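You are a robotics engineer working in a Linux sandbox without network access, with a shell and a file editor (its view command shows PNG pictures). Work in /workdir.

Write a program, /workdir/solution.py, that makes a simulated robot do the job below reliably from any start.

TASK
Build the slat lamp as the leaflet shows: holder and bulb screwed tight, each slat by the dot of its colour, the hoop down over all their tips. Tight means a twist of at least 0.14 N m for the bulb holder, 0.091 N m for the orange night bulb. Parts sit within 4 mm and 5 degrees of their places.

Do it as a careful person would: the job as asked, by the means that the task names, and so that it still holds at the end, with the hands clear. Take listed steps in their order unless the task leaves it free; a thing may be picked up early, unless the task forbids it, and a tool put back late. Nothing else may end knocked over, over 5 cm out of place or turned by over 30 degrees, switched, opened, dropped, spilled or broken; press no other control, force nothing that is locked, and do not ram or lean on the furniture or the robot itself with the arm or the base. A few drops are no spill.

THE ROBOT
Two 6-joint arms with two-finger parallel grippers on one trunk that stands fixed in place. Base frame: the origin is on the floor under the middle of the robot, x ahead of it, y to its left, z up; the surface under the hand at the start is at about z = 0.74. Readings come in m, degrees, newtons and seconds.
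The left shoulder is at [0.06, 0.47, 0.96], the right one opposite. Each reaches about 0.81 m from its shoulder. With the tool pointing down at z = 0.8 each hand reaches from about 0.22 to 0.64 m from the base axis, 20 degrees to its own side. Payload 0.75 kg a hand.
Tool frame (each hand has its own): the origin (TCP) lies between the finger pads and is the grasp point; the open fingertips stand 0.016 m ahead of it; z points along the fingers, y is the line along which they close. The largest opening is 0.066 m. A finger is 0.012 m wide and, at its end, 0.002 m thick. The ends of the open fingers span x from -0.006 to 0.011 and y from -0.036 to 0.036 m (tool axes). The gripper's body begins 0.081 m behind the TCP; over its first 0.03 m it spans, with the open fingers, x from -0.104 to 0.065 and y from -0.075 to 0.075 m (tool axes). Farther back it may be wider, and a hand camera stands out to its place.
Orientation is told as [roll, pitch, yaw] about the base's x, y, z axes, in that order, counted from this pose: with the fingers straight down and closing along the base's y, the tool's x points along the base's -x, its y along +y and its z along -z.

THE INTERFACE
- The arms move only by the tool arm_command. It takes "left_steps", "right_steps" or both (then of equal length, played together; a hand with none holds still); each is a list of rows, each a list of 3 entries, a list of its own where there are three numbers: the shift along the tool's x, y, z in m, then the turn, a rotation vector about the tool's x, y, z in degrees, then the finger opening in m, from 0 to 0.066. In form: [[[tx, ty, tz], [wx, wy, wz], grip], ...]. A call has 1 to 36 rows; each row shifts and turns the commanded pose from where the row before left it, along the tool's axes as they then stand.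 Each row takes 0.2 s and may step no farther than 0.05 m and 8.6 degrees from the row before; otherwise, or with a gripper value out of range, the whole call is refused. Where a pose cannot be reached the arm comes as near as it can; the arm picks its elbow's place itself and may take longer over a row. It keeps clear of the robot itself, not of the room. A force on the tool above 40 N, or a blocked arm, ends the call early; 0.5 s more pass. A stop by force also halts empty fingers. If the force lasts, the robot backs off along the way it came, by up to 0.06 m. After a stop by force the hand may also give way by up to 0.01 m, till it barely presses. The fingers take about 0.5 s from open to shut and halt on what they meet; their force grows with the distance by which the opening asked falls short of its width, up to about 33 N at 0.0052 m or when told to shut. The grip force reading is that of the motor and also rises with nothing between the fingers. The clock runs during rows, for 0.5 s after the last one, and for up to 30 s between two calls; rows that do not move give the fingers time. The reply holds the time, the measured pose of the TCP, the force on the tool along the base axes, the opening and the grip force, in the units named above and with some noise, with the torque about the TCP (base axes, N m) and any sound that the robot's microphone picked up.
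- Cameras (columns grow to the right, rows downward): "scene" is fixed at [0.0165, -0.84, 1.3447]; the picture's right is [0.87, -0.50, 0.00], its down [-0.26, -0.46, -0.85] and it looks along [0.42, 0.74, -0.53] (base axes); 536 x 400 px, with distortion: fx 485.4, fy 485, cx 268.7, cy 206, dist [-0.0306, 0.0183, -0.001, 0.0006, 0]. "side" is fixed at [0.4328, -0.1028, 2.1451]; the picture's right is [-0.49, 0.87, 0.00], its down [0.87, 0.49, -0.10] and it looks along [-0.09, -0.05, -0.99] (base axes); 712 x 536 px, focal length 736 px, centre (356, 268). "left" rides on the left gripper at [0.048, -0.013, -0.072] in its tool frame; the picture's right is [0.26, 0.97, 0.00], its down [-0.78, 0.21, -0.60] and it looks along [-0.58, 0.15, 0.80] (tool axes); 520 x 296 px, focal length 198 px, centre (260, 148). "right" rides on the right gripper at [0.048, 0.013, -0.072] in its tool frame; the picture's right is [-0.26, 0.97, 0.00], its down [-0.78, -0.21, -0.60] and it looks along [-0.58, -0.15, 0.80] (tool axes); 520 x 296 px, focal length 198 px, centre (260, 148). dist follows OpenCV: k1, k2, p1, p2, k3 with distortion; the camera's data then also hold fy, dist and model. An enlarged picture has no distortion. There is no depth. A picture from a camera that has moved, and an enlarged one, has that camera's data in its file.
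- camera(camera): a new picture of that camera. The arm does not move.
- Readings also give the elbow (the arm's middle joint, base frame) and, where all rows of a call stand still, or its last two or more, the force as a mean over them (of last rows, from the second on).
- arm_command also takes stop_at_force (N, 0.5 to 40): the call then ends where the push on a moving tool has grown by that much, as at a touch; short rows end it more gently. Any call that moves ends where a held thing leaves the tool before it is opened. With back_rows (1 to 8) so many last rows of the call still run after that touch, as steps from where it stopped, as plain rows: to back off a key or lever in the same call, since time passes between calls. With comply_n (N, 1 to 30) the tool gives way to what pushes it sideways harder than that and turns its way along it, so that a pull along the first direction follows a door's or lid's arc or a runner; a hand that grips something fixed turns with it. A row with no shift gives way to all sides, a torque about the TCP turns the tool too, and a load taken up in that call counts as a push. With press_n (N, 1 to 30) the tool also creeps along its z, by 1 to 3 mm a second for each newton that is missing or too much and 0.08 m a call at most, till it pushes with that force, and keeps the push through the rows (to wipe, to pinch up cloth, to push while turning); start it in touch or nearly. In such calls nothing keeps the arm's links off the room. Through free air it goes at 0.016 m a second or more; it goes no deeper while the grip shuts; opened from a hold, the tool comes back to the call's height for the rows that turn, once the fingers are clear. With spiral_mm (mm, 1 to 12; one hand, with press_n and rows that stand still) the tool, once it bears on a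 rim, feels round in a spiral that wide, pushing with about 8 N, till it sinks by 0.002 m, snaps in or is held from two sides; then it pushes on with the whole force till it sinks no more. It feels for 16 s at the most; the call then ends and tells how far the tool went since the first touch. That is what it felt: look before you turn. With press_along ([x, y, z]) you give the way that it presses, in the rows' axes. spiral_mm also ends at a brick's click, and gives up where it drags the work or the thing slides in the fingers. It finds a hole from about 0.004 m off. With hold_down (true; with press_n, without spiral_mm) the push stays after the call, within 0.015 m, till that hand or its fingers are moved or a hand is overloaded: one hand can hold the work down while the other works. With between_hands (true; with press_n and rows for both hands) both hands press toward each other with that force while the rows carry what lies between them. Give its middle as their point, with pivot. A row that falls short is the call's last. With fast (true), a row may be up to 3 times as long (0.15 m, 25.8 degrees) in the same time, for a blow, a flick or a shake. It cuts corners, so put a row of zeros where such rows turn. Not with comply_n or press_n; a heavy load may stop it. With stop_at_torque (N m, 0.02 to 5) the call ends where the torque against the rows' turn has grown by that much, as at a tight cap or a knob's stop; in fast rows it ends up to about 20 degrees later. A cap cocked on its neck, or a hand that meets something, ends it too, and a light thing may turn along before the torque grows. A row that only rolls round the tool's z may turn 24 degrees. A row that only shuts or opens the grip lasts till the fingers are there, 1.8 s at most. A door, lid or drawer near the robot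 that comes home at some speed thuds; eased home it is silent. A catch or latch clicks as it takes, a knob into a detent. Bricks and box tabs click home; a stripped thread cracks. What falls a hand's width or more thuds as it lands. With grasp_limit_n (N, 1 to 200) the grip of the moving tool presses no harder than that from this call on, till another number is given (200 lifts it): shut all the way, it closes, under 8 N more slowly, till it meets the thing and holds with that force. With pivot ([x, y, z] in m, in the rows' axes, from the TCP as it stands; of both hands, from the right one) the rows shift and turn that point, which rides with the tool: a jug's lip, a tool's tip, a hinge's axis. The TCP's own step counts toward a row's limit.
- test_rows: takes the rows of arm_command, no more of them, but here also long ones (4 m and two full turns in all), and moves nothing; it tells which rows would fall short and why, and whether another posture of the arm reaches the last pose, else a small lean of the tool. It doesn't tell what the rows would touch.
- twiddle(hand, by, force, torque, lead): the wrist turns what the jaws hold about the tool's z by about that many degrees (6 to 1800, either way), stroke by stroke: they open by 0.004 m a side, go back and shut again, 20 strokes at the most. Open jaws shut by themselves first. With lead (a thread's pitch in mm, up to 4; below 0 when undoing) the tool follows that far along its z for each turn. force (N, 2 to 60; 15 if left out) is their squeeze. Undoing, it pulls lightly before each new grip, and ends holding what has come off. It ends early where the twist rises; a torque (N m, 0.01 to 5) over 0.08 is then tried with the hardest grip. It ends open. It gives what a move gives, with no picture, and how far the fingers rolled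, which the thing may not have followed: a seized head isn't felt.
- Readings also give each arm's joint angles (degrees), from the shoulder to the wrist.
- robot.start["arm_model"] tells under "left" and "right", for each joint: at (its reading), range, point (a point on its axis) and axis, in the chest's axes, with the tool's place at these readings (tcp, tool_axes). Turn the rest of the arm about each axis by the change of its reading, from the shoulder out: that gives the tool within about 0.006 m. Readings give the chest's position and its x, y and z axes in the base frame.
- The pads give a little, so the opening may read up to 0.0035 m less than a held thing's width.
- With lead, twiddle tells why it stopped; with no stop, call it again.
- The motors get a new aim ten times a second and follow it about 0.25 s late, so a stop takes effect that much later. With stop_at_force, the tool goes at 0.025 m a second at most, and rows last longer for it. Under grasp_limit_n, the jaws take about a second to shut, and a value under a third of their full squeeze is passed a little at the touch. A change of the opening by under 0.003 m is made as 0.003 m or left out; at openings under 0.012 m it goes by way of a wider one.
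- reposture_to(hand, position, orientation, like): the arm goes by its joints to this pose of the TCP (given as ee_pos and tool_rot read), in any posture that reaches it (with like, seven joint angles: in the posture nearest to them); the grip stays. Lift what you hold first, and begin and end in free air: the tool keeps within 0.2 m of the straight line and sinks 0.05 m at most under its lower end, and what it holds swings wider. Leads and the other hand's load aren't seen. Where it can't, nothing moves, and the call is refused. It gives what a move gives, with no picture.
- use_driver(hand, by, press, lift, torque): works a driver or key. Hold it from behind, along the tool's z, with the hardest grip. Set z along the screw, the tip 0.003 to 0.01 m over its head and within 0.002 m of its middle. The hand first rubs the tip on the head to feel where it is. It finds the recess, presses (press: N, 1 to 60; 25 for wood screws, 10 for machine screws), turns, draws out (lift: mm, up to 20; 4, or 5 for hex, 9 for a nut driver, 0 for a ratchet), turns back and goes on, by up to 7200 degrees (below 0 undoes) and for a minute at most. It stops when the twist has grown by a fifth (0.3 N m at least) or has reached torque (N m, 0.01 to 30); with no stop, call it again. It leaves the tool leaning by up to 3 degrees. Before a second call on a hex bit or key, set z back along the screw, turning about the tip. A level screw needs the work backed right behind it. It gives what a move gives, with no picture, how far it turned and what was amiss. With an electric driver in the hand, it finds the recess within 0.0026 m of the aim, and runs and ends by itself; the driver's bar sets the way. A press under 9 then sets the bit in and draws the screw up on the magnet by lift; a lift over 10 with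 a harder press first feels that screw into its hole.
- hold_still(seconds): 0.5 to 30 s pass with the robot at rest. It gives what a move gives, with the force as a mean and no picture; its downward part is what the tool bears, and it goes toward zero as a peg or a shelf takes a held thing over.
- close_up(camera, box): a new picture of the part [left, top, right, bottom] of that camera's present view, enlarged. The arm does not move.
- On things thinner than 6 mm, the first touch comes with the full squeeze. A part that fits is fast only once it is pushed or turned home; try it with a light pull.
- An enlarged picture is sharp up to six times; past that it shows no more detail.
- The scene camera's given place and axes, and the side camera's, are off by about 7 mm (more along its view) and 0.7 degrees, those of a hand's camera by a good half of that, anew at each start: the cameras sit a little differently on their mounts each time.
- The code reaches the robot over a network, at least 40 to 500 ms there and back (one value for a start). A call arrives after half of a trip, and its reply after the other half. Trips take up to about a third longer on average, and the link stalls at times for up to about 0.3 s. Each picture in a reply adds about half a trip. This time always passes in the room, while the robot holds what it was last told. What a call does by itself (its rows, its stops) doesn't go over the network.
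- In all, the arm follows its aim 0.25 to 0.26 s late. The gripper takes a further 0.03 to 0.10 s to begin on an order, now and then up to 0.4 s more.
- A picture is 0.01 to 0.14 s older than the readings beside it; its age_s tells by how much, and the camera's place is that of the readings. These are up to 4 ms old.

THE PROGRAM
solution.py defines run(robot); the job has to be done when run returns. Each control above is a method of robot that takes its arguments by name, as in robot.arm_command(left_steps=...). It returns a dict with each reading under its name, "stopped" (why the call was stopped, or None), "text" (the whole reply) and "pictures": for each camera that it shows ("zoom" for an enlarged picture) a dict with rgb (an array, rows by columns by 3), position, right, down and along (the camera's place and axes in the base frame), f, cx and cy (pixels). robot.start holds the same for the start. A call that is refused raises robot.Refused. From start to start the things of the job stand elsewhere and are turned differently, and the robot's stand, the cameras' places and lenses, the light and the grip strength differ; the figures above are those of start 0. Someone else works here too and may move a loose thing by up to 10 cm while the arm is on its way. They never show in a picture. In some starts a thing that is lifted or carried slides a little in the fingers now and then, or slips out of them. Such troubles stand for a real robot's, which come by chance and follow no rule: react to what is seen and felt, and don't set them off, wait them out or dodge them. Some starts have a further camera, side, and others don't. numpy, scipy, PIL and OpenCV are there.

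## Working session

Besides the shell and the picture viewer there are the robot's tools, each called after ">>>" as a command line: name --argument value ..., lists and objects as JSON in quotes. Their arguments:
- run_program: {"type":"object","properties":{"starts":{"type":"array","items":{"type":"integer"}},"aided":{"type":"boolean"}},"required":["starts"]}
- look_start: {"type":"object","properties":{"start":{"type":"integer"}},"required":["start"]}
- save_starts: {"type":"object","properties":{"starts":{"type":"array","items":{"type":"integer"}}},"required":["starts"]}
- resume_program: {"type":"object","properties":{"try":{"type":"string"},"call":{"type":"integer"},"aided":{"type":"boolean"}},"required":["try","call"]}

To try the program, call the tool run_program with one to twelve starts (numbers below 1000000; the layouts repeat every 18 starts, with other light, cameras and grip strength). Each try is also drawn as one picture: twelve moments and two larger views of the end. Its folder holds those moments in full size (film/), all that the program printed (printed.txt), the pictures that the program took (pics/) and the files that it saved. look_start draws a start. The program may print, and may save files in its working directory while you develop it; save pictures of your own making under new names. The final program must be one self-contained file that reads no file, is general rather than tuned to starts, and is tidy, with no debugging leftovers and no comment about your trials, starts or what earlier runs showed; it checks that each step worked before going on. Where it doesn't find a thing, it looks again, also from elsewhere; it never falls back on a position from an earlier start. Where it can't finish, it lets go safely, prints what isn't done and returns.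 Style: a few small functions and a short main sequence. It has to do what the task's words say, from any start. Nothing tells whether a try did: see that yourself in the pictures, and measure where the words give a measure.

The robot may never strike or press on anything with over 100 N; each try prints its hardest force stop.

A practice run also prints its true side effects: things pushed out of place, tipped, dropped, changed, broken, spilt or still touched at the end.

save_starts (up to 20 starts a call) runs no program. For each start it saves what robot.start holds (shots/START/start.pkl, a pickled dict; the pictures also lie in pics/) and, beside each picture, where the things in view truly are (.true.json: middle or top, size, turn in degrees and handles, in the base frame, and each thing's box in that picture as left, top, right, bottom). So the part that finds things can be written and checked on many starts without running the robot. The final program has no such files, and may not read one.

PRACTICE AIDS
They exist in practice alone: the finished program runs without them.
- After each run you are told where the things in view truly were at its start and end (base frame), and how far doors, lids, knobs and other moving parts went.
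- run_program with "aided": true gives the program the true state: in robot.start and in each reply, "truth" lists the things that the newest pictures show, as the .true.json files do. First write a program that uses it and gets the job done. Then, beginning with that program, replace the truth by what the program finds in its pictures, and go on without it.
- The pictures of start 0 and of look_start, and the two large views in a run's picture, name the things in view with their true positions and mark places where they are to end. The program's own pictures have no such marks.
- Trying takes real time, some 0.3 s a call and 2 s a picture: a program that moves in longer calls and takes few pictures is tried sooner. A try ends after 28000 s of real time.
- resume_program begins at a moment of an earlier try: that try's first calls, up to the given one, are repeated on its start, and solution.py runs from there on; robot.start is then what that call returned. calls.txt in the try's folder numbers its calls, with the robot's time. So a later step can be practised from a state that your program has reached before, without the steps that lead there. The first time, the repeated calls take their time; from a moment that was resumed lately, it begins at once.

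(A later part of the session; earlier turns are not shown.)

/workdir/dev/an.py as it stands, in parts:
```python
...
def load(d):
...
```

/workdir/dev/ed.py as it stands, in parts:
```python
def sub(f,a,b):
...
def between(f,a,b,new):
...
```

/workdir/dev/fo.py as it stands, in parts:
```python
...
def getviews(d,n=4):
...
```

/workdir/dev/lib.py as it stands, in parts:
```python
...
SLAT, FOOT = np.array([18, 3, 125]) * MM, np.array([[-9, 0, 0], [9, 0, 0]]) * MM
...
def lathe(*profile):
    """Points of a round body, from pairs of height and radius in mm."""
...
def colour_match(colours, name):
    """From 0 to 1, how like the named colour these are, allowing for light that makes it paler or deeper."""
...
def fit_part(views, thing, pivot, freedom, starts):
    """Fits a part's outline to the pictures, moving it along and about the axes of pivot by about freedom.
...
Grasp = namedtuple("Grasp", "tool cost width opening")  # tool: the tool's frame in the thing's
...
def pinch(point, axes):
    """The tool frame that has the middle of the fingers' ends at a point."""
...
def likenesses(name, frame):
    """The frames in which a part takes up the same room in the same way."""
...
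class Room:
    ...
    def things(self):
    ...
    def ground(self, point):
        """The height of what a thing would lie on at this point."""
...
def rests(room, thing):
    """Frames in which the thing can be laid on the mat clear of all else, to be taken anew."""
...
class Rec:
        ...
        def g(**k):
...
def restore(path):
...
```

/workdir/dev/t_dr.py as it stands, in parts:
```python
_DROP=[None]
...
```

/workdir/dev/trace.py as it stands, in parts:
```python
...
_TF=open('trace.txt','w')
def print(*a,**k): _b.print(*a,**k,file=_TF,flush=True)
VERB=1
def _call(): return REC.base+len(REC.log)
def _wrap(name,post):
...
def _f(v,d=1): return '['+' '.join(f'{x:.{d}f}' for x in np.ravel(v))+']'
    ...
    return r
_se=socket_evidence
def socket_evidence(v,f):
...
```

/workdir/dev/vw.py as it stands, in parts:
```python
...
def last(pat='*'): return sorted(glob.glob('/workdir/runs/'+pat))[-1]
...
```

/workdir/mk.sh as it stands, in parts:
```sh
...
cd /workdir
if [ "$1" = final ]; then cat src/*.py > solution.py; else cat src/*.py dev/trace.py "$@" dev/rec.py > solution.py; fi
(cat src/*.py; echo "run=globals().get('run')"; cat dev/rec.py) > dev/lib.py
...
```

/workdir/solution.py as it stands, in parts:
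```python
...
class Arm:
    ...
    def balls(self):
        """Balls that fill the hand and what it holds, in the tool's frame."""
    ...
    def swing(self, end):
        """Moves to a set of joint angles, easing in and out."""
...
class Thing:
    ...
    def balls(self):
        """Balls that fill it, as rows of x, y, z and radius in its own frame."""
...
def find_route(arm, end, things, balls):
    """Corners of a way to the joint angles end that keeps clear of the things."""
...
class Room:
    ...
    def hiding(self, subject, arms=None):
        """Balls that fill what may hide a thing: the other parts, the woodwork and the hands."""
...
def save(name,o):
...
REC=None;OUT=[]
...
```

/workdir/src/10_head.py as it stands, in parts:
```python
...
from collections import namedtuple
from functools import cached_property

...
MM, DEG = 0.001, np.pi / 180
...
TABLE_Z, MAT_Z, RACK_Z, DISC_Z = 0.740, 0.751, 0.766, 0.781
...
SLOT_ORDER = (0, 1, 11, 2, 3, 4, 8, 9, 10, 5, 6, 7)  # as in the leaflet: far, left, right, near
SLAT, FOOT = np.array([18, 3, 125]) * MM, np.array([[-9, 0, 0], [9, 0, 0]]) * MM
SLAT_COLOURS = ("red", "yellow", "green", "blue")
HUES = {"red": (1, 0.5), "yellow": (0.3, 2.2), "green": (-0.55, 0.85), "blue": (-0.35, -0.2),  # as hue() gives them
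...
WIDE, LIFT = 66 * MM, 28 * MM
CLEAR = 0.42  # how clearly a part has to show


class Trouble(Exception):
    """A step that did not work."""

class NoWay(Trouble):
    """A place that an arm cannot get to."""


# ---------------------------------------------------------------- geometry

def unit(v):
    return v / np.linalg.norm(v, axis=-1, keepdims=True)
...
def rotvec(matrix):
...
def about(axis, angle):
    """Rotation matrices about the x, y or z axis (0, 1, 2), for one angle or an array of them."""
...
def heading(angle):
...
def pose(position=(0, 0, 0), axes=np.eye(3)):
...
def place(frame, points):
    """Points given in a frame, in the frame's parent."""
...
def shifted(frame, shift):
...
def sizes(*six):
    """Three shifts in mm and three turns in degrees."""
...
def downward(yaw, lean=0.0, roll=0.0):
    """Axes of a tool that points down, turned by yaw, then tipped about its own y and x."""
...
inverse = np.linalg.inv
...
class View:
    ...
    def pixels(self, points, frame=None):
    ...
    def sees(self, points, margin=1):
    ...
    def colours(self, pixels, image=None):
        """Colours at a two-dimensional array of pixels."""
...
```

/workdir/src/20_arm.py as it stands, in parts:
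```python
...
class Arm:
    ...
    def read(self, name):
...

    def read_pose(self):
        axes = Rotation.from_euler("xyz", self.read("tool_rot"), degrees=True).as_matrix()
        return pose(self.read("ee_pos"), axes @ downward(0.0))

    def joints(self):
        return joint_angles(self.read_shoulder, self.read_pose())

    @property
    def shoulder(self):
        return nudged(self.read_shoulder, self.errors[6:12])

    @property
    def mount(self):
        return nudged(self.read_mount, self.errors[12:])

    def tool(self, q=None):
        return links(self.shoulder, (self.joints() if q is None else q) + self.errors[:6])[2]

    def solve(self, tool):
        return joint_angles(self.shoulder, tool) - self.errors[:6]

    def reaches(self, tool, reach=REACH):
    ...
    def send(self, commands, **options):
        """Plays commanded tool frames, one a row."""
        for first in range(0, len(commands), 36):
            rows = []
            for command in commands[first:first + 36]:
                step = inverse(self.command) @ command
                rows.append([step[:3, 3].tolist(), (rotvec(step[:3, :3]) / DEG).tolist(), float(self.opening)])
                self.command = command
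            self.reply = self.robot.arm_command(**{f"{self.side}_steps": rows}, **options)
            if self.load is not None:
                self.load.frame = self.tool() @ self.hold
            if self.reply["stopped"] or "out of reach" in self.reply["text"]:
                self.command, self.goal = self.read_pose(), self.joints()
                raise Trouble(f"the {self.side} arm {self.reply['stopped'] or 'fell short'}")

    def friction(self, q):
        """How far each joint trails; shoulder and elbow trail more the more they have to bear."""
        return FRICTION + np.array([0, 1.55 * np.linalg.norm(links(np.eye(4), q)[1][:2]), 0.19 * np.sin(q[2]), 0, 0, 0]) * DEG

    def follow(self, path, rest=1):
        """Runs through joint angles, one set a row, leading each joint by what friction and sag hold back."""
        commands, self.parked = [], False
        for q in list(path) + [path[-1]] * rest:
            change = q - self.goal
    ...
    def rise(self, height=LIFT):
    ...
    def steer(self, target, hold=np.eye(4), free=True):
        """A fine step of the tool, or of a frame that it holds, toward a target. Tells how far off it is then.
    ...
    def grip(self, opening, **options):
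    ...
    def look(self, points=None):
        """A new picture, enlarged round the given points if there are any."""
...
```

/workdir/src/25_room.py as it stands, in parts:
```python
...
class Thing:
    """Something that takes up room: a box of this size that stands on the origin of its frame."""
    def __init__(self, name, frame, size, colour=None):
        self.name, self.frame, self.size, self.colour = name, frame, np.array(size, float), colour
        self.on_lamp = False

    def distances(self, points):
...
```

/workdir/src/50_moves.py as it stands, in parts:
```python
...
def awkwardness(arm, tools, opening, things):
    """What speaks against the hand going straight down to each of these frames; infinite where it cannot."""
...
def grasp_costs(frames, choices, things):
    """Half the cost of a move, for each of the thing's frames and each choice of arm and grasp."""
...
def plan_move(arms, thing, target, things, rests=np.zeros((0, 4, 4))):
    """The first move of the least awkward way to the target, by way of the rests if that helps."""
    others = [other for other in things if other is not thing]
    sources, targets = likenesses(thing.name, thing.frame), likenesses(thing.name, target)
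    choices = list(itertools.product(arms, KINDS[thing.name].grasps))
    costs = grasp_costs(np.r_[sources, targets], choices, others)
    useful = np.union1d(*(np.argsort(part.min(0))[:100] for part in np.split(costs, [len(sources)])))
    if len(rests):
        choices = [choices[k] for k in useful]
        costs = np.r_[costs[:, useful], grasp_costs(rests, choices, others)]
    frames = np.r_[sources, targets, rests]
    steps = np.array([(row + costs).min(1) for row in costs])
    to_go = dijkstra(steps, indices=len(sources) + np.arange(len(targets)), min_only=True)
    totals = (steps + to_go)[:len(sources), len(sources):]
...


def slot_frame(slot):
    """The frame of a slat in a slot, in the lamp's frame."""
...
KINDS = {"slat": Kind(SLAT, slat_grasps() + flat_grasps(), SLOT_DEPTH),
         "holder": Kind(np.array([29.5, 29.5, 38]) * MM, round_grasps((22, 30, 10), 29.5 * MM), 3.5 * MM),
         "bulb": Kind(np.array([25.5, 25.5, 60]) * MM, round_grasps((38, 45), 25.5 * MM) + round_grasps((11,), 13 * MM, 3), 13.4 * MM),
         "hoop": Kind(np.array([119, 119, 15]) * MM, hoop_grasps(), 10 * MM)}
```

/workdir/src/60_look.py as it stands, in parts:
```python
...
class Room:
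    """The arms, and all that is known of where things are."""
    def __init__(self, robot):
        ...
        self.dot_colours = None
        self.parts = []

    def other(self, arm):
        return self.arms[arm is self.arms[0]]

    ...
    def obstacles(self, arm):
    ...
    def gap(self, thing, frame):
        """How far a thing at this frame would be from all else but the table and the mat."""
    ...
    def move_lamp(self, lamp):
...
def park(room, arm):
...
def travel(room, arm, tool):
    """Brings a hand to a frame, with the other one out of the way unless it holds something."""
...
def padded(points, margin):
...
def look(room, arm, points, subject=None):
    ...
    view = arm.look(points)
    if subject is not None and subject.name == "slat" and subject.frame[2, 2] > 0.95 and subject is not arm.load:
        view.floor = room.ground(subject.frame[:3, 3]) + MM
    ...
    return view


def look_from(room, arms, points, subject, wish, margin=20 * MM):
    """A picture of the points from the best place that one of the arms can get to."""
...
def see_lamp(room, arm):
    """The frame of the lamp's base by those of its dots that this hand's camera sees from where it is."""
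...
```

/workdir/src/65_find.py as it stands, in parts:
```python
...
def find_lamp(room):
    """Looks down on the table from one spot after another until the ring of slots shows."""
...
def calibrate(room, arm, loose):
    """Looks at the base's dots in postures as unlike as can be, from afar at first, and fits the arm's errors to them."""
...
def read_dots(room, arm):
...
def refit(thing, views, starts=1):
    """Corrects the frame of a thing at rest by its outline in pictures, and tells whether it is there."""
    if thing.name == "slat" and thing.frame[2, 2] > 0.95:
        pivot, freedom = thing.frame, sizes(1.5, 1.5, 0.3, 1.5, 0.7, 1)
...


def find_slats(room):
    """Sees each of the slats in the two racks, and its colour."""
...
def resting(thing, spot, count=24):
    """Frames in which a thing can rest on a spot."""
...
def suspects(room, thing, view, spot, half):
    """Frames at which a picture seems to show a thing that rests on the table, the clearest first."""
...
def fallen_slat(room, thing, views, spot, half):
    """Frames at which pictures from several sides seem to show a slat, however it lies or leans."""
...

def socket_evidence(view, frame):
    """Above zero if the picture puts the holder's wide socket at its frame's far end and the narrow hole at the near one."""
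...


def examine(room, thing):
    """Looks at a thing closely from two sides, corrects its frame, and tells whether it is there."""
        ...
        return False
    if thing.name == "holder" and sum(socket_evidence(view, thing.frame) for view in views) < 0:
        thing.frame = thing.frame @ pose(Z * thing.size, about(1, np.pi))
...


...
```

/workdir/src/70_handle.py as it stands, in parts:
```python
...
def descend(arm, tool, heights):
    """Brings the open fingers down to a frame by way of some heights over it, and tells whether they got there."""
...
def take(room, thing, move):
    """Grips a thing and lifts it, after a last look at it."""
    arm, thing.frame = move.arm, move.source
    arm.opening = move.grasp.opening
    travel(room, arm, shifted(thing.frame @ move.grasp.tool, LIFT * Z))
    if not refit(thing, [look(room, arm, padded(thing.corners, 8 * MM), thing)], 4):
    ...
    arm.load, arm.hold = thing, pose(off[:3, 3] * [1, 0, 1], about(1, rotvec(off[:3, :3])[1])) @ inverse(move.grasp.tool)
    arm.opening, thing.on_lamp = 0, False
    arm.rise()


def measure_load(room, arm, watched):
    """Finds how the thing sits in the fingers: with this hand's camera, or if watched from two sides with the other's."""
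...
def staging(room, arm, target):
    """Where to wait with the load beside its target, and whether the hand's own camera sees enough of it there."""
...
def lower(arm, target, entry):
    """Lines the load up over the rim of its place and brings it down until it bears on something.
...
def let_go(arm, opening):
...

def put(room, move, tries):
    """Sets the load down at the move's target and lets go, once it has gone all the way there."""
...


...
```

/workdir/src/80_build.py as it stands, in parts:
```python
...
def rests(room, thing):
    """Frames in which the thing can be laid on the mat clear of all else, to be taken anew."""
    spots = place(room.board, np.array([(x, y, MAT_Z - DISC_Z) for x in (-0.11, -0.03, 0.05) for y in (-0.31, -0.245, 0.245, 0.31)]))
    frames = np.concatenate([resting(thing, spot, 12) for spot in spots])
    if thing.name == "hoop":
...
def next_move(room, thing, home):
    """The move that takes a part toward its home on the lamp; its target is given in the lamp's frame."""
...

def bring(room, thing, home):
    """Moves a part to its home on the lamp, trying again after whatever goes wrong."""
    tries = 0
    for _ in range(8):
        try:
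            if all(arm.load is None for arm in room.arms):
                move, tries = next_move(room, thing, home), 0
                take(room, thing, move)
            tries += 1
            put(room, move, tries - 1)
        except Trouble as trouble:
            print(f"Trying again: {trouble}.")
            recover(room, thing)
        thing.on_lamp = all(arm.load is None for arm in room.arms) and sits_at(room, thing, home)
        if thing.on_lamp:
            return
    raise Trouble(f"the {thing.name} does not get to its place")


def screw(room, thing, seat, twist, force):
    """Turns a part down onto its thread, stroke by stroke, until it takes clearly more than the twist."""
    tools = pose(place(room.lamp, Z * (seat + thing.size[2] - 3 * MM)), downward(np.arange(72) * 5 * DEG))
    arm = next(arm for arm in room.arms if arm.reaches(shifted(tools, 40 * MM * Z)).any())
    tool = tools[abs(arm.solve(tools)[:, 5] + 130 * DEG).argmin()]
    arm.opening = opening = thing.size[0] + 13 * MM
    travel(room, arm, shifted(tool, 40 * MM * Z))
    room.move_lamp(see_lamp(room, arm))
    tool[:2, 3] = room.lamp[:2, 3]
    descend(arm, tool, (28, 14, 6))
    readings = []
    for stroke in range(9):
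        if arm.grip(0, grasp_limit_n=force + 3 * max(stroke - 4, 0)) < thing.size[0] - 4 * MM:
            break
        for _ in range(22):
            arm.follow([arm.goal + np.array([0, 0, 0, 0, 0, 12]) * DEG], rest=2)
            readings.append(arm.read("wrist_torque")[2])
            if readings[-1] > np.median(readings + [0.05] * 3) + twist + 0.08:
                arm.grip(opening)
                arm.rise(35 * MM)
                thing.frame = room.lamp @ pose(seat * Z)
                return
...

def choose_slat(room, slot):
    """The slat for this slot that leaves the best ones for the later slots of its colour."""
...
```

```bash
cd /workdir && cp -r src dev/src_old6 && cd dev && python3 - <<'E'
from ed import *
sub('src/10_head.py','''class NoWay(Trouble):
    """A place that an arm cannot get to."""
''','''class NoWay(Trouble):
    """A place that an arm cannot get to."""


class DeadEnd(Exception):
    """A step that is not worth another try."""
''')
between('src/20_arm.py','''        for first in range(0, len(commands), 36):''','''    def friction(''','''        for first in range(0, len(commands), 36):
            frames = np.array([self.command, *commands[first:first + 36]])
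            rows = [[step[:3, 3].tolist(), (rotvec(step[:3, :3]) / DEG).tolist(), float(self.opening)]
                    for step in inverse(frames[:-1]) @ frames[1:]]
            try:
                self.reply = self.robot.arm_command(**{f"{self.side}_steps": rows}, **options)
            except self.robot.Refused as refusal:
                self.goal = self.joints()
                raise Trouble(f"the {self.side} arm refuses to move: {refusal}") from refusal
            self.command = frames[-1]
            mishap = self.reply["stopped"] or "out of reach" in self.reply["text"] and "fell short"
            if mishap:
                self.command, self.goal = self.read_pose(), self.joints()
            if self.load is not None:
                self.load.frame = self.tool() @ self.hold
                if self.read("width") < MM:
                    self.load, self.goal, mishap = None, self.joints(), "lost what it held"
            if mishap:
                raise Trouble(f"the {self.side} arm {mishap}")

''')
sub('src/25_room.py','''        self.on_lamp = False
''','''        self.on_lamp = self.in_doubt = False
        self.move, self.tries = None, 0  # the move that it is on, and how often that has been tried
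''')
sub('src/50_moves.py','''    costs = grasp_costs(np.r_[sources, targets], choices, others)
''','''    costs = grasp_costs(np.r_[sources, targets], choices, others)
    costs += thing.tries * np.random.default_rng(thing.tries).random(len(choices))  # other grasps get their turn
''')
sub('src/60_look.py','''    def other(self, arm):
''','''    def part(self, name):
        return next(part for part in self.parts if part.name == name)

    def other(self, arm):
''')
between('src/65_find.py','def socket_evidence','def examine','''def socket_evidence(view, holder):
    """Above zero if the picture puts the holder's wide socket at its frame's far end and the narrow hole at the near one."""
    evidence, frame = 0, holder.frame
    for end, height in ((1, 38), (-1, 0)):
        facing = end * frame[:3, 2] @ unit(view.frame[:3, 3] - place(frame, height * MM * Z))
        inner, outer = (np.median(view.colours(view.pixels(place(frame, lathe((height, r))))[None])) for r in (6.5, 12))
        evidence += end * max(facing - 0.2, 0) * (0.7 - inner / outer)
    return evidence


def tip_evidence(view, slat):
    """Above zero if the picture puts the slat's round end, where the middle outruns the edges, at its frame's far end."""
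    evidence, facing = 0, abs(slat.frame[:3, 1] @ unit(view.frame[:3, 3] - slat.middle))
    for end, height in ((1, 122), (-1, 3)):
        lines = place(slat.frame, np.array([[(x, 0, height + z) for z in np.arange(-9, 9, 0.3)] for x in (-7.5, 0, 7.5)]) * MM)
        lengths = (colour_match(view.colours(view.pixels(lines)), slat.colour) > 0.3).mean(1)
        if view.sees(lines.reshape(-1, 3)).all() and lengths.min() > 0.1:
            evidence += end * facing * (lengths @ [-1, 2, -1] - 0.12)
    return evidence


''')
between('src/65_find.py','''    if thing.name == "holder" and sum(socket''',None,'''    evidence = socket_evidence if thing.name == "holder" else tip_evidence if thing.name == "slat" and not thing.upright else None
    if evidence and sum(evidence(view, thing) for view in views) < 0:
        thing.frame = thing.frame @ pose(Z * thing.size, about(1, np.pi))
    return True


def search_patch(room, thing, spots, slant):
    """Looks for a thing round some spots of the table. Tells whether it is there, and gives the picture from above."""
    middle, margin = spots.mean(0), 90 * MM if thing.name == "slat" else 35 * MM
    view = look_from(room, room.arms, spots, thing, lambda ways: -8 * ways @ unit(Z + slant), margin)
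    if thing.name == "slat":
        sides = [look_from(room, room.arms, spots, thing, lambda ways: -8 * ways @ unit(side + Z + slant), margin) for side in (Y, -X, -Y)]
        frames = fallen_slat(room, thing, [view] + sides, middle, PATCH + 0.06)
    else:
        frames = suspects(room, thing, view, middle, PATCH)[:2]
    for thing.frame in frames:
        if examine(room, thing):
            return True, view
    return False, view


def locate(room, thing):
    """Searches the table for a loose thing, outward from where it was thought to be and each time from another slant."""
    spots = np.array(list(itertools.product(np.arange(0.24, 0.72, 0.02), np.arange(-0.86, 0.7, 0.02), [MAT_Z])))
    spots = spots[np.linalg.norm(spots - thing.middle, axis=1).argsort()]
    for patches, slant in ((3, 0 * X), (6, 0.4 * (Y - X)), (40, -0.3 * (X + Y))):
        unseen = spots
        for _ in range(patches):
            if len(unseen):
                near = unseen[np.linalg.norm(unseen - unseen[0], axis=1) < 0.09][::3]
                found, view = search_patch(room, thing, near, slant)
                if found:
                    return
                seen = view.sees(padded(unseen[1:], 25 * MM)).reshape(-1, 6).all(1)
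                unseen = unseen[1:][~seen | (abs(unseen[1:] - near.mean(0)).max(1) > PATCH)]
    raise DeadEnd(f"the {thing.colour} {thing.name} is nowhere to be seen")


def find_again(room, thing):
    """Finds a thing that may have moved or fallen."""
    if not examine(room, thing):
        for arm in room.arms:
            park(room, arm)
            arm.grip(WIDE)
        locate(room, thing)
    thing.in_doubt = False
''')
sub('src/10_head.py','''CLEAR = 0.42  # how clearly a part has to show
''','''CLEAR = 0.42  # how clearly a part has to show
PATCH = 0.14  # how far round its middle a picture of the table is searched
''')
sub('src/25_room.py','''    @property
    def corners(self):''','''    @property
    def upright(self):
        return self.frame[2, 2] > 0.95

    @property
    def corners(self):''')
sub('src/60_look.py','subject.frame[2, 2] > 0.95','subject.upright')
sub('src/65_find.py','''thing.name == "slat" and thing.frame[2, 2] > 0.95''','''thing.name == "slat" and thing.upright''')
sub('src/80_build.py','''thing.frame[2, 2] > 0.95''','''thing.upright''')

# handling
sub('src/70_handle.py','''    arm, thing.frame = move.arm, move.source
    arm.opening = move.grasp.opening
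''','''    arm, thing.frame, thing.in_doubt = move.arm, move.source, True
    arm.opening, thing.tries = move.grasp.opening, thing.tries + 1
''')
sub('src/70_handle.py','''    arm.opening, thing.on_lamp = 0, False
    arm.rise()''','''    thing.move, thing.tries, thing.on_lamp = move, 0, False
    arm.rise()''')
between('src/70_handle.py','def put(',None,'''def put(room, thing):
    """Sets a held thing down at its move's target and lets go, once it has gone all the way there."""
    arm, move, retries, thing.tries = thing.move.arm, thing.move, thing.tries, thing.tries + 1
    tool, seen = staging(room, arm, room.lamp @ move.target)
    travel(room, arm, tool)
    if move.entry:
        room.move_lamp(see_lamp(room, arm))
    measure_load(room, arm, watched=move.entry > 0 and (not seen or retries % 3 > 0))
    feel_about = (retries > 2) * MM * heading(2.4 * retries)
    if lower(arm, shifted(room.lamp @ move.target, feel_about), move.entry) > max(0.55 * move.entry, 2.5 * MM):
        raise Trouble(f"the {thing.name} did not go all the way down")
    thing.frame, thing.tries = room.lamp @ move.target, 0
    let_go(arm, move.grasp.opening)
    if thing.name == "slat" and move.entry:
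        view = look(room, arm, padded(thing.corners, 8 * MM), thing)
        if fit_part([view], thing, thing.frame, sizes(1, 1, 2, 2, 2, 1), 4) < CLEAR or not sits_at(room, thing, move.target, 0.6):
            raise Trouble("the slat does not show straight in its slot")
    thing.in_doubt = thing.name == "hoop" or not move.entry


def sits_at(room, thing, home, tolerance=0.85):
    """Whether a thing is within a share of the 4 mm and 5 degrees that are allowed."""
    off = inverse(room.lamp @ home) @ thing.frame
    return np.linalg.norm(off[:3, 3]) < tolerance * 4 * MM and off[2, 2] > np.cos(tolerance * 5 * DEG)


def free_spots(room):
    return place(room.board, np.array([(x, y, MAT_Z - DISC_Z) for x in (-0.11, -0.03, 0.05) for y in (-0.31, -0.245, 0.245, 0.31)]))


def set_down(room, arm):
    """Lets go of the load, as it is held, on the part of the mat with the most room."""
    thing = arm.load
    frames = shifted(thing.frame, free_spots(room) - np.r_[thing.middle[:2], thing.corners[:, 2].min()])
    costs = awkwardness(arm, frames @ inverse(arm.hold), arm.read("width"), room.obstacles(arm))
    frame = frames[np.argmin([min(cost, 99) + 0.2 / max(room.gap(thing, frame), MM) for cost, frame in zip(costs, frames)])]
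    travel(room, arm, shifted(frame, LIFT * Z) @ inverse(arm.hold))
    lower(arm, frame, 0)
    thing.tries = 0
    let_go(arm, arm.read("width") + 12 * MM)


def draw_back(room):
    """Opens fingers that hold nothing and draws the hands up."""
    for arm in room.arms:
        if arm.load is None and arm.opening == 0:
            arm.grip(arm.read("width") + 10 * MM)
        if not arm.parked:
            arm.rise(20 * MM)


''')
sub('src/70_handle.py','''    thing.frame, thing.tries = room.lamp @ move.target, 0
    let_go(''','''    thing.frame, thing.tries = room.lamp @ move.target, 0
    let_go(''')
sub('src/80_build.py','''    spots = place(room.board, np.array([(x, y, MAT_Z - DISC_Z) for x in (-0.11, -0.03, 0.05) for y in (-0.31, -0.245, 0.245, 0.31)]))
    frames = np.concatenate([resting(thing, spot, 12) for spot in spots])''','''    frames = np.concatenate([resting(thing, spot, 12) for spot in free_spots(room)])''')
between('src/80_build.py','def bring(','def choose_slat','''def bring(room, thing, home):
    """Moves a part to its home on the lamp, going on from wherever it is."""
    for _ in range(5):
        held = any(arm.load is thing for arm in room.arms)
        if not held:
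            if thing.in_doubt:
                find_again(room, thing)
            thing.on_lamp = sits_at(room, thing, home)
            if thing.on_lamp:
                return
            take(room, thing, next_move(room, thing, home))
        if thing.tries < 9:
            put(room, thing)
        else:
            set_down(room, thing.move.arm)
    raise Trouble(f"the {thing.name} does not stay in its place")


def wind(arm, readings, twist):
    """Rolls the wrist through one stroke in small steps, and tells whether it met clearly more than the twist."""
    for _ in range(22):
        arm.follow([arm.goal + np.array([0, 0, 0, 0, 0, 12]) * DEG], rest=2)
        readings.append(arm.read("wrist_torque")[2])
        limit = min(np.median(readings + [0.05] * 3), 0.08) + twist + 0.08
        if readings[-1] > limit:
            arm.send([arm.command])
            if arm.read("wrist_torque")[2] > limit - 0.04:
                return True
    return False


def screw(room, thing, thread):
    """Turns a part down its thread until it is tight; if that comes too soon, a new grip has to confirm it."""
    tools = pose(place(room.lamp, Z * (thread.seat + thing.size[2] - 3 * MM)), downward(np.arange(72) * 5 * DEG))
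    arm = max(room.arms, key=lambda arm: arm.reaches(shifted(tools, 40 * MM * Z)).any())
    tool = tools[abs(arm.solve(tools)[:, 5] + 130 * DEG).argmin()]
    arm.opening = opening = thing.size[0] + 13 * MM
    travel(room, arm, shifted(tool, 40 * MM * Z))
    room.move_lamp(see_lamp(room, arm))
    tool[:2, 3] = room.lamp[:2, 3]
    descend(arm, tool, (28, 14, 6))
    readings, tight = [], False
    for stroke in range(9):
        if arm.grip(0, grasp_limit_n=thread.squeeze + 3 * max(stroke - 4, 0)) < thing.size[0] - 4 * MM:
            thing.in_doubt = True
            raise Trouble(f"the {thing.name} is not on its thread")
        was_tight, tight = tight, wind(arm, readings, thread.twist)
        arm.grip(opening)
        if tight and (was_tight or len(readings) * 12 * DEG > 0.85 * thread.angle):
            arm.rise(35 * MM)
            thing.frame = room.lamp @ pose(thread.seat * Z)
            return
        arm.follow(arm.goal - np.outer(np.arange(1, 13) / 12, [0, 0, 0, 0, 0, arm.goal[5] + 130 * DEG]))
        arm.steer(tool)
    raise Trouble(f"the {thing.name} does not get tight")


''')
s=open('/workdir/src/80_build.py').read().rstrip('\n')+'''


def find_base(room):
    for arm in room.arms:
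        arm.rise(5 * MM)
    first = find_lamp(room)
    calibrate(room, first, loose=True)
    calibrate(room, room.other(first), loose=False)
    read_dots(room, first)


def find_parts(room):
    """Finds the slats, then each loose part, beginning the search at the side of the base where it belongs."""
    find_slats(room)
    for name, colour, x, y in (("holder", "cream", -0.04, -0.31), ("bulb", "orange", 0.04, -0.31), ("hoop", "brown", 0, 0.3)):
        room.parts.append(Thing(name, room.board @ pose([x, y, MAT_Z - DISC_Z]), KINDS[name].size, colour))
        locate(room, room.parts[-1])


def screw_in(room, name):
    bring(room, room.part(name), pose(THREADS[name].start * Z))
    screw(room, room.part(name), THREADS[name])


def put_in_slat(room, slot):
    if slot not in room.chosen:
        room.chosen[slot] = choose_slat(room, slot)
    bring(room, room.chosen[slot], slot_frame(slot))


def put_on_hoop(room):
    bring(room, room.part("hoop"), pose(HOOP_HEIGHT * Z))


def withdraw(room):
    for arm in room.arms:
        if arm.load is not None:
            set_down(room, arm)
        park(room, arm)


def persist(room, step, *arguments):
    """Runs a step, and again after each mishap, until it has worked."""
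    for tries in range(24):
        try:
            if tries:
                draw_back(room)
            return step(room, *arguments)
        except Trouble as trouble:
            print(f"Mishap: {trouble}.")
    raise DeadEnd("the same step keeps failing")


def run(robot):
    room = Room(robot)
    to_do = [("find the base", find_base), ("find the parts", find_parts),
             ("screw in the holder", screw_in, "holder"), ("screw in the bulb", screw_in, "bulb"),
             *((f"put in slat {count}", put_in_slat, slot) for count, slot in enumerate(SLOT_ORDER, 1)),
             ("put on the hoop", put_on_hoop), ("clear the hands", withdraw)]
    try:
        while to_do:
            persist(room, *to_do[0][1:])
            del to_do[0]
        print("The lamp is built.")
    except DeadEnd as reason:
        print(f"Giving up, as {reason}. Not done: {', '.join(step[0] for step in to_do)}.")
        with suppress(DeadEnd):
            persist(room, withdraw)
'''
open('/workdir/src/80_build.py','w').write(s)
sub('src/10_head.py','from functools','from contextlib import suppress\nfrom functools')
sub('src/10_head.py','''SLAT_COLOURS =''','''HOOP_HEIGHT = 99 * MM
# Heights over the disc at the thread's start and end, the turn between them, the twist asked and the squeeze for it.
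Thread = namedtuple("Thread", "start seat angle twist squeeze")
THREADS = {"holder": Thread(6.5 * MM, 0, 1080 * DEG, 0.14, 20), "bulb": Thread(24.6 * MM, 21 * MM, 550 * DEG, 0.091, 14)}
SLAT_COLOURS =''')
sub('src/60_look.py','''        self.parts = []
''','''        self.parts, self.chosen = [], {}  # chosen: the slat for each slot
''')
E
cd /workdir; sed -n 1,40p src/70_handle.py | head -32
```

```text
# ---------------------------------------------------------------- taking and putting

def descend(arm, tool, heights):
    """Brings the open fingers down to a frame by way of some heights over it, and tells whether they got there."""
    for height in heights:
        arm.settle()
        arm.slide(shifted(tool, height * MM * Z))
    return any(arm.steer(tool)[2] < limit * MM for limit in (1.5, 2, 3))


def take(room, thing, move):
    """Grips a thing and lifts it, after a last look at it."""
    arm, thing.frame, thing.in_doubt = move.arm, move.source, True
    arm.opening, thing.tries = move.grasp.opening, thing.tries + 1
    travel(room, arm, shifted(thing.frame @ move.grasp.tool, LIFT * Z))
    if not refit(thing, [look(room, arm, padded(thing.corners, 8 * MM), thing)], 4):
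        raise Trouble(f"the {thing.name} is not where it was")
    tool = thing.frame @ move.grasp.tool
    if not descend(arm, tool, (21, 12, 5)):
        raise Trouble(f"the fingers met something over the {thing.name}")
    if thing.name == "slat" and abs(thing.frame[2, 1]) > 0.9:
        arm.steer(shifted(tool, -2.5 * MM * Z))  # it is only as high as the arm is unsure, so feel for what it lies on
    if not 0.85 * move.grasp.width - 1.5 * MM < arm.grip(0, grasp_limit_n=200) < 1.12 * move.grasp.width + 0.5 * MM:
        raise Trouble(f"the fingers missed the {thing.name}")
    off = inverse(arm.tool()) @ tool
    arm.load, arm.hold = thing, pose(off[:3, 3] * [1, 0, 1], about(1, rotvec(off[:3, :3])[1])) @ inverse(move.grasp.tool)
    thing.move, thing.tries, thing.on_lamp = move, 0, False
    arm.rise()


def measure_load(room, arm, watched):
    """Finds how the thing sits in the fingers: with this hand's camera, or if watched from two sides with the other's."""
```

```bash
cd /workdir/dev && python3 - <<'E'
from ed import *
sub('src/70_handle.py','''    thing.frame, thing.tries = room.lamp @ move.target, 0
    let_go(arm, move.grasp.opening)
''','''    thing.frame, thing.tries, thing.in_doubt = room.lamp @ move.target, 0, move.entry > 0 and thing.name in ("slat", "hoop")
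    let_go(arm, move.grasp.opening)
''')
between('src/70_handle.py','''    if thing.name == "slat" and move.entry:
        view''','def free_spots','''    if thing.name == "slat" and move.entry:
        view = look(room, arm, padded(thing.corners, 8 * MM), thing)
        seen = fit_part([view], thing, thing.frame, sizes(1, 1, 2, 2, 2, 1), 4) > CLEAR
        thing.in_doubt = not (seen and sits_at(room, thing, move.target, 0.6))


def sits_at(room, thing, home, share):
    """Whether a thing is within a share of the 4 mm and 5 degrees that are allowed."""
    off = inverse(room.lamp @ home) @ thing.frame
    return np.linalg.norm(off[:3, 3]) < share * 4 * MM and off[2, 2] > np.cos(share * 5 * DEG)


''')
sub('src/80_build.py','''    for _ in range(5):
        held = any(arm.load is thing for arm in room.arms)
        if not held:
''','''    for share in (0.9, 0.8, 0.9, 1, 1):
        if all(arm.load is None for arm in room.arms):
''')
sub('src/80_build.py','sits_at(room, thing, home)','sits_at(room, thing, home, share)')
sub('src/65_find.py','''    view = look_from(room, room.arms, spots, thing, lambda ways: -8 * ways @ unit(Z + slant), margin)
''','''    thing.frame = resting(thing, middle)[0]
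    view = look_from(room, room.arms, spots, thing, lambda ways: -8 * ways @ unit(Z + slant), margin)
''')
sub('dev/trace.py','''_se=socket_evidence''','''_te=tip_evidence
def tip_evidence(v,f):
    r=_te(v,f);print(f' tip{r:.2f}',end='');return r
_pers=persist
def persist(room,step,*a):
    _pers(room,step,*a);save('ck_'+step.__name__+''.join(map(str,a)),room)
    if step.__name__=='find_parts': print('\\n',_f(room.lamp[:3,3]/MM),''.join(c[0] for c in room.dot_colours),''.join(p.colour[0] for p in room.parts),_call())
_fa=find_again
def find_again(room,thing):
    _fa(room,thing);print(' again',_f((thing.middle-room.lamp[:3,3])/MM),_f(thing.frame[2,:3],2),end='')
_sd=set_down
def set_down(room,arm):
    print(f'\\n@{_call()} set_down',end='');_sd(room,arm)
_se=socket_evidence''')
sub('dev/trace.py',"def print(*a,**k): _b.print(*a,**k,file=_TF,flush=True)","""def print(*a,**k):
    _b.print(*a,**k,file=_TF,flush=True)
    if isinstance(a[0],str) and a[0].startswith(('Giving','The lamp')): _b.print(a[0][:90],_call())""")
open('/workdir/dev/t.py','w').write('')
open('/workdir/dev/t_dr.py','w').write('''_DROP={};_N=[0]
_travel=travel
def travel(room,arm,tool):
    if arm.load is not None and _N[0] in _DROP:
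        f=_DROP.pop(_N[0])
        park(room,room.other(arm))
        C=np.r_[[arm.goal],find_route(arm,arm.solve(tool),room.obstacles(arm),arm.balls())]
        P=arm.tool(C)[:,:3,3];L=np.r_[0,np.cumsum(np.linalg.norm(np.diff(P,axis=0),axis=1))];s=np.interp(f*L[-1],L,np.arange(len(L)));k=int(s)
        for c in C[1:k+1]: arm.swing(c)
        arm.swing(C[k]+(s-k)*(C[k+1]-C[k]))
        print(f' DROP@{_call()} at',_f((arm.load.frame[:3,3]-room.lamp[:3,3])/MM,0),end='')
        arm.load=None;arm.grip(arm.read('width')+14*MM);raise Trouble('dropped')
    _travel(room,arm,tool)
_p2=persist
def persist(room,step,*a):
    if _N[0]==0:
        rnd=np.random.default_rng(int(abs(REC.start['left_ee_pos'][0])*1e4));k=rnd.integers(4)
        for n in [5+k,9+k,13+k,rnd.choice([3,4,17])]: _DROP[int(n)]=rnd.uniform(.05,.98)
    _N[0]+=1
    try: _p2(room,step,*a)
    except DeadEnd as e:
        print('\\nLOST',e)
        if step is not put_in_slat or any(x.load for x in room.arms): raise
        room.chosen[a[0]].on_lamp=True
_pm=next_move
def next_move(room,thing,home):
    try: return _pm(room,thing,home)
    except Trouble as e:
        save(f'ck_unreach{_N[0]}',room);raise DeadEnd(str(e))
_sp=search_patch;_SP={}
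def search_patch(room,thing,*a):
    _SP[_N[0]]=_SP.get(_N[0],0)+1
    if _N[0]>2 and _SP[_N[0]]>6: raise DeadEnd('not found')
    return _sp(room,thing,*a)
''')
E
cd /workdir && ./mk.sh dev/t_dr.py && python3 -m pyflakes solution.py 2>/dev/null | head; cd dev && python3 - <<'E'
from fo import *
import re
for s in '250 251 256 258'.split():
    d=last('040_start'+s);room,V,t,log=getviews(d)
    for p in room.parts: p.tries=0
    txt=open(d+'/trace.txt').read()
    m=re.findall(r'take slat (\w+) \[(.*?)\].*->\[(.*?)\]',txt)[-1];p=np.array(m[1].split(),float)*MM+room.lamp[:3,3]
    thing=min(room.parts,key=lambda q:np.linalg.norm(q.middle-p))
    for v in V: v.hiding=np.r_[room.hiding(thing,[])[len(v.hands):],v.hands]
    thing.frame,=fallen_slat(room,thing,V,np.r_[t['centre'][:2],MAT_Z],.18)
    print(s,thing.frame[2,:3],[round(tip_evidence(v,thing),2) for v in V])
    for k in range(2):
        t0=time.time()
        try:
            mv=next_move(room,thing,slot_frame(1));print('  ',round(mv.cost),mv.arm.side,mv.grasp.width,(mv.grasp.tool[:3,3]/MM).round(),np.degrees(np.arccos(-mv.grasp.tool[2,2])).round(),mv.entry,round(time.time()-t0))
        except Trouble as e: print(e)
        thing.frame=thing.frame@pose(Z*thing.size,about(1,np.pi))
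E
```

```text
250 [-0.05 -0.98  0.17] [np.float64(0.1), np.float64(0.38), np.float64(0.4), np.float64(0.13)]
the slat cannot be reached
the slat cannot be reached
251 [-0.04 -0.98  0.18] [np.float64(0.1), np.float64(0.11), np.float64(0.08), np.float64(0.07)]
   23 right 0.018000000000000002 [ -0. -17. 111.] 66.0 0.016 0
the slat cannot be reached
256 [ 0.97 -0.01  0.23] [np.float64(0.01), np.float64(-0.01), np.float64(-0.26), 0]
   17 left 0.003 [  3.  -0. 122.] 35.0 0.016 0
the slat cannot be reached
258 [ 0.05 -1.    0.01] [np.float64(0.45), np.float64(0.1), np.float64(0.09), np.float64(0.27)]
the slat cannot be reached
the slat cannot be reached
```

```bash
cd /workdir/dev && cat > fb.py <<'E'
from an import *
import time
def getroom(s,ck='ck_bulb'):
    room=restore(last(f'039_start{s}')+f'/{ck}.pkl')
    for p in room.parts: p.tries=0;p.in_doubt=False
    return room
if __name__=='__main__':
  G=[g for g in KINDS['slat'].grasps if g.width>.01]
  lean=np.array([np.degrees(np.arccos(-g.tool[2,2])) for g in G])
  for s in (231,232,233,236,237,238,239,240,241):
    room=getroom(s);th=room.things();ch=list(itertools.product(room.arms,G));L=np.r_[lean,lean]
    slat=room.parts[0]
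    R=rests(room,slat);c=grasp_costs(R,ch,th);ok=np.isfinite(c).any(0)
    row=[]
    for slot in SLOT_ORDER:
        T=likenesses('slat',room.lamp@slot_frame(slot));ct=grasp_costs(T,ch,th).min(0)
        row.append(f"{np.min(ct+c.min(0)):.0f}/{L[np.isfinite(ct)].max(initial=0):.0f}")
        th=th+[Thing('slat',T[0],SLAT)]
    print(s,room.lamp[:2,3],len(R),'min lean at rest',L[ok].min().round(),' '.join(row))
E
python3 fb.py
```

```text
231 [ 0.4  -0.03] 66 min lean at rest 42.0 30/70 inf/0 inf/0 36/50 35/66 38/42 32/60 34/66 34/50 34/70 34/70 34/70
232 [ 0.4  -0.19] 56 min lean at rest 42.0 30/70 inf/0 34/70 inf/0 34/66 34/50 30/55 34/66 34/50 34/70 34/70 35/58
233 [ 0.41 -0.15] 66 min lean at rest 42.0 30/70 inf/0 34/70 inf/0 35/66 34/50 31/55 34/66 34/50 34/70 34/70 35/70
236 [ 0.41 -0.14] 64 min lean at rest 42.0 30/70 inf/0 34/65 inf/0 35/66 34/50 31/55 34/66 34/50 34/70 34/70 35/70
237 [ 0.46 -0.23] 80 min lean at rest 42.0 30/70 inf/0 34/42 inf/0 34/42 34/50 30/55 34/66 34/50 34/70 34/70 inf/0
238 [ 0.46 -0.08] 56 min lean at rest 42.0 30/70 inf/0 inf/0 inf/0 35/66 35/50 31/55 34/66 34/50 34/70 34/70 34/70
239 [ 0.5  -0.19] 96 min lean at rest 42.0 30/70 inf/0 inf/0 inf/0 inf/0 34/50 30/55 34/66 34/50 34/70 34/70 inf/0
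240 [ 0.41 -0.23] 56 min lean at rest 42.0 30/70 inf/0 34/60 inf/0 34/66 34/50 30/55 34/66 34/50 34/70 34/70 35/50
241 [ 0.4  -0.03] 54 min lean at rest 42.0 30/70 inf/0 inf/0 inf/50 inf/66 inf/42 inf/60 34/66 34/50 34/70 34/70 34/70
```

```bash
cd /workdir/dev && cat > fb2.py <<'E'
from fb import *
def gs(heights,leans,rolls=(0,),opening=26):
    out=[]
    for height,lean,side,flip,roll in itertools.product(heights,leans,(-1,1),(90,270),rolls):
        axes=downward(flip*DEG,side*lean*DEG)
        short=np.sign(axes[1,2])*(7*abs(axes[1,2])+5*abs(axes[1,0])-1)*MM*Y
        axes=about(2,roll*DEG)@axes
        out.append(Grasp(pinch(height*MM*Z-short,axes),0,SLAT[0],opening*MM))
    return out
sets={'now':gs((110,85,62,38,13),range(42,140,8)),'o23':gs((115,100,85,62,38,22,8),range(42,140,8),opening=23),'roll':gs((115,85,62,38,8),range(42,140,12),(-12,0,12),23)}
rnd=np.random.default_rng(0);res={k:[] for k in sets};P=[]
for s in (231,232,237,238,239,241):
  for slot in (0,3,10,6):
    room=getroom(s,f'ck_slat{slot}');slat=[p for p in room.parts if p.name=='slat' and not p.on_lamp][0];n=0
    th=[t for t in room.things() if t is not slat]
    while n<8:
        spot=np.r_[room.lamp[:2,3]+rnd.normal(0,[.09,.11]),MAT_Z];spot[2]=room.ground(spot)
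        if spot[2]>MAT_Z+MM: continue
        F=resting(slat,spot,360)[rnd.integers(360)]
        if room.gap(slat,F)<-1.5*MM: continue
        n+=1;P.append(np.r_[(spot-room.lamp[:3,3])[:2]/MM,room.gap(slat,F)/MM,slot])
        for k,G in sets.items(): res[k].append(grasp_costs(F[None],list(itertools.product(room.arms,G)),th).min())
P=np.array(P)
for k,v in res.items():
    v=np.array(v);print(k,np.isfinite(v).mean(),(v<20).mean(),(v<12).mean())
print(P[~np.isfinite(v)].round())
E
time python3 fb2.py
```

```text
now 0.7864583333333334 0.7604166666666666 0.75
o23 0.8072916666666666 0.765625 0.7604166666666666
roll 0.796875 0.765625 0.7395833333333334
[[ -93. -115.   -0.    3.]
 [  29. -118.    9.   10.]
 [ 122.    0.    7.    6.]
 [ -61.  126.    0.    6.]
 [  37. -188.    7.    0.]
 [-153.    3.    9.    0.]
 [ -68.  123.    3.    0.]
 [-142.  -52.   24.    3.]
 [-137.   36.   36.    3.]
 [-157.   66.   10.    6.]
 [-138.  -75.    4.    6.]
 [  19. -197.    8.    0.]
 [ -13.   91.    5.    3.]
 [  94.  190.    3.    3.]
 [ 131.   74.    5.    3.]
 [-204.  -39.   16.    3.]
 [-187.   65.   27.    6.]
 [-181.  -53.   31.    6.]
 [  -6.  113.    6.    0.]
 [ 138. -115.   -0.    3.]
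 [ 145.  -52.    7.   10.]
 [-174.  -29.   53.    6.]
 [  24.  111.   10.    0.]
 [ 143.   32.    2.    3.]
 [  56. -116.    1.    3.]
 [ 124.   99.    1.    3.]
 [ 110.   -7.   10.    3.]
 [ 133.   75.   10.    3.]
 [ 133.   63.   15.   10.]
 [ 117.  -38.   19.   10.]
 [ 106.   66.   11.    6.]
 [  73.   98.    6.    6.]
 [  72.  118.   -0.    0.]
 [ 136.   76.    3.    0.]
 [  92.  -26.    7.    3.]
 [-163.  -17.    7.    3.]
 [  46. -200.   -1.    3.]
 [ 124.   50.   24.   10.]
 [-107.   11.    9.    6.]]
real	0m29.554s
user	0m27.469s
sys	0m0.723s
```

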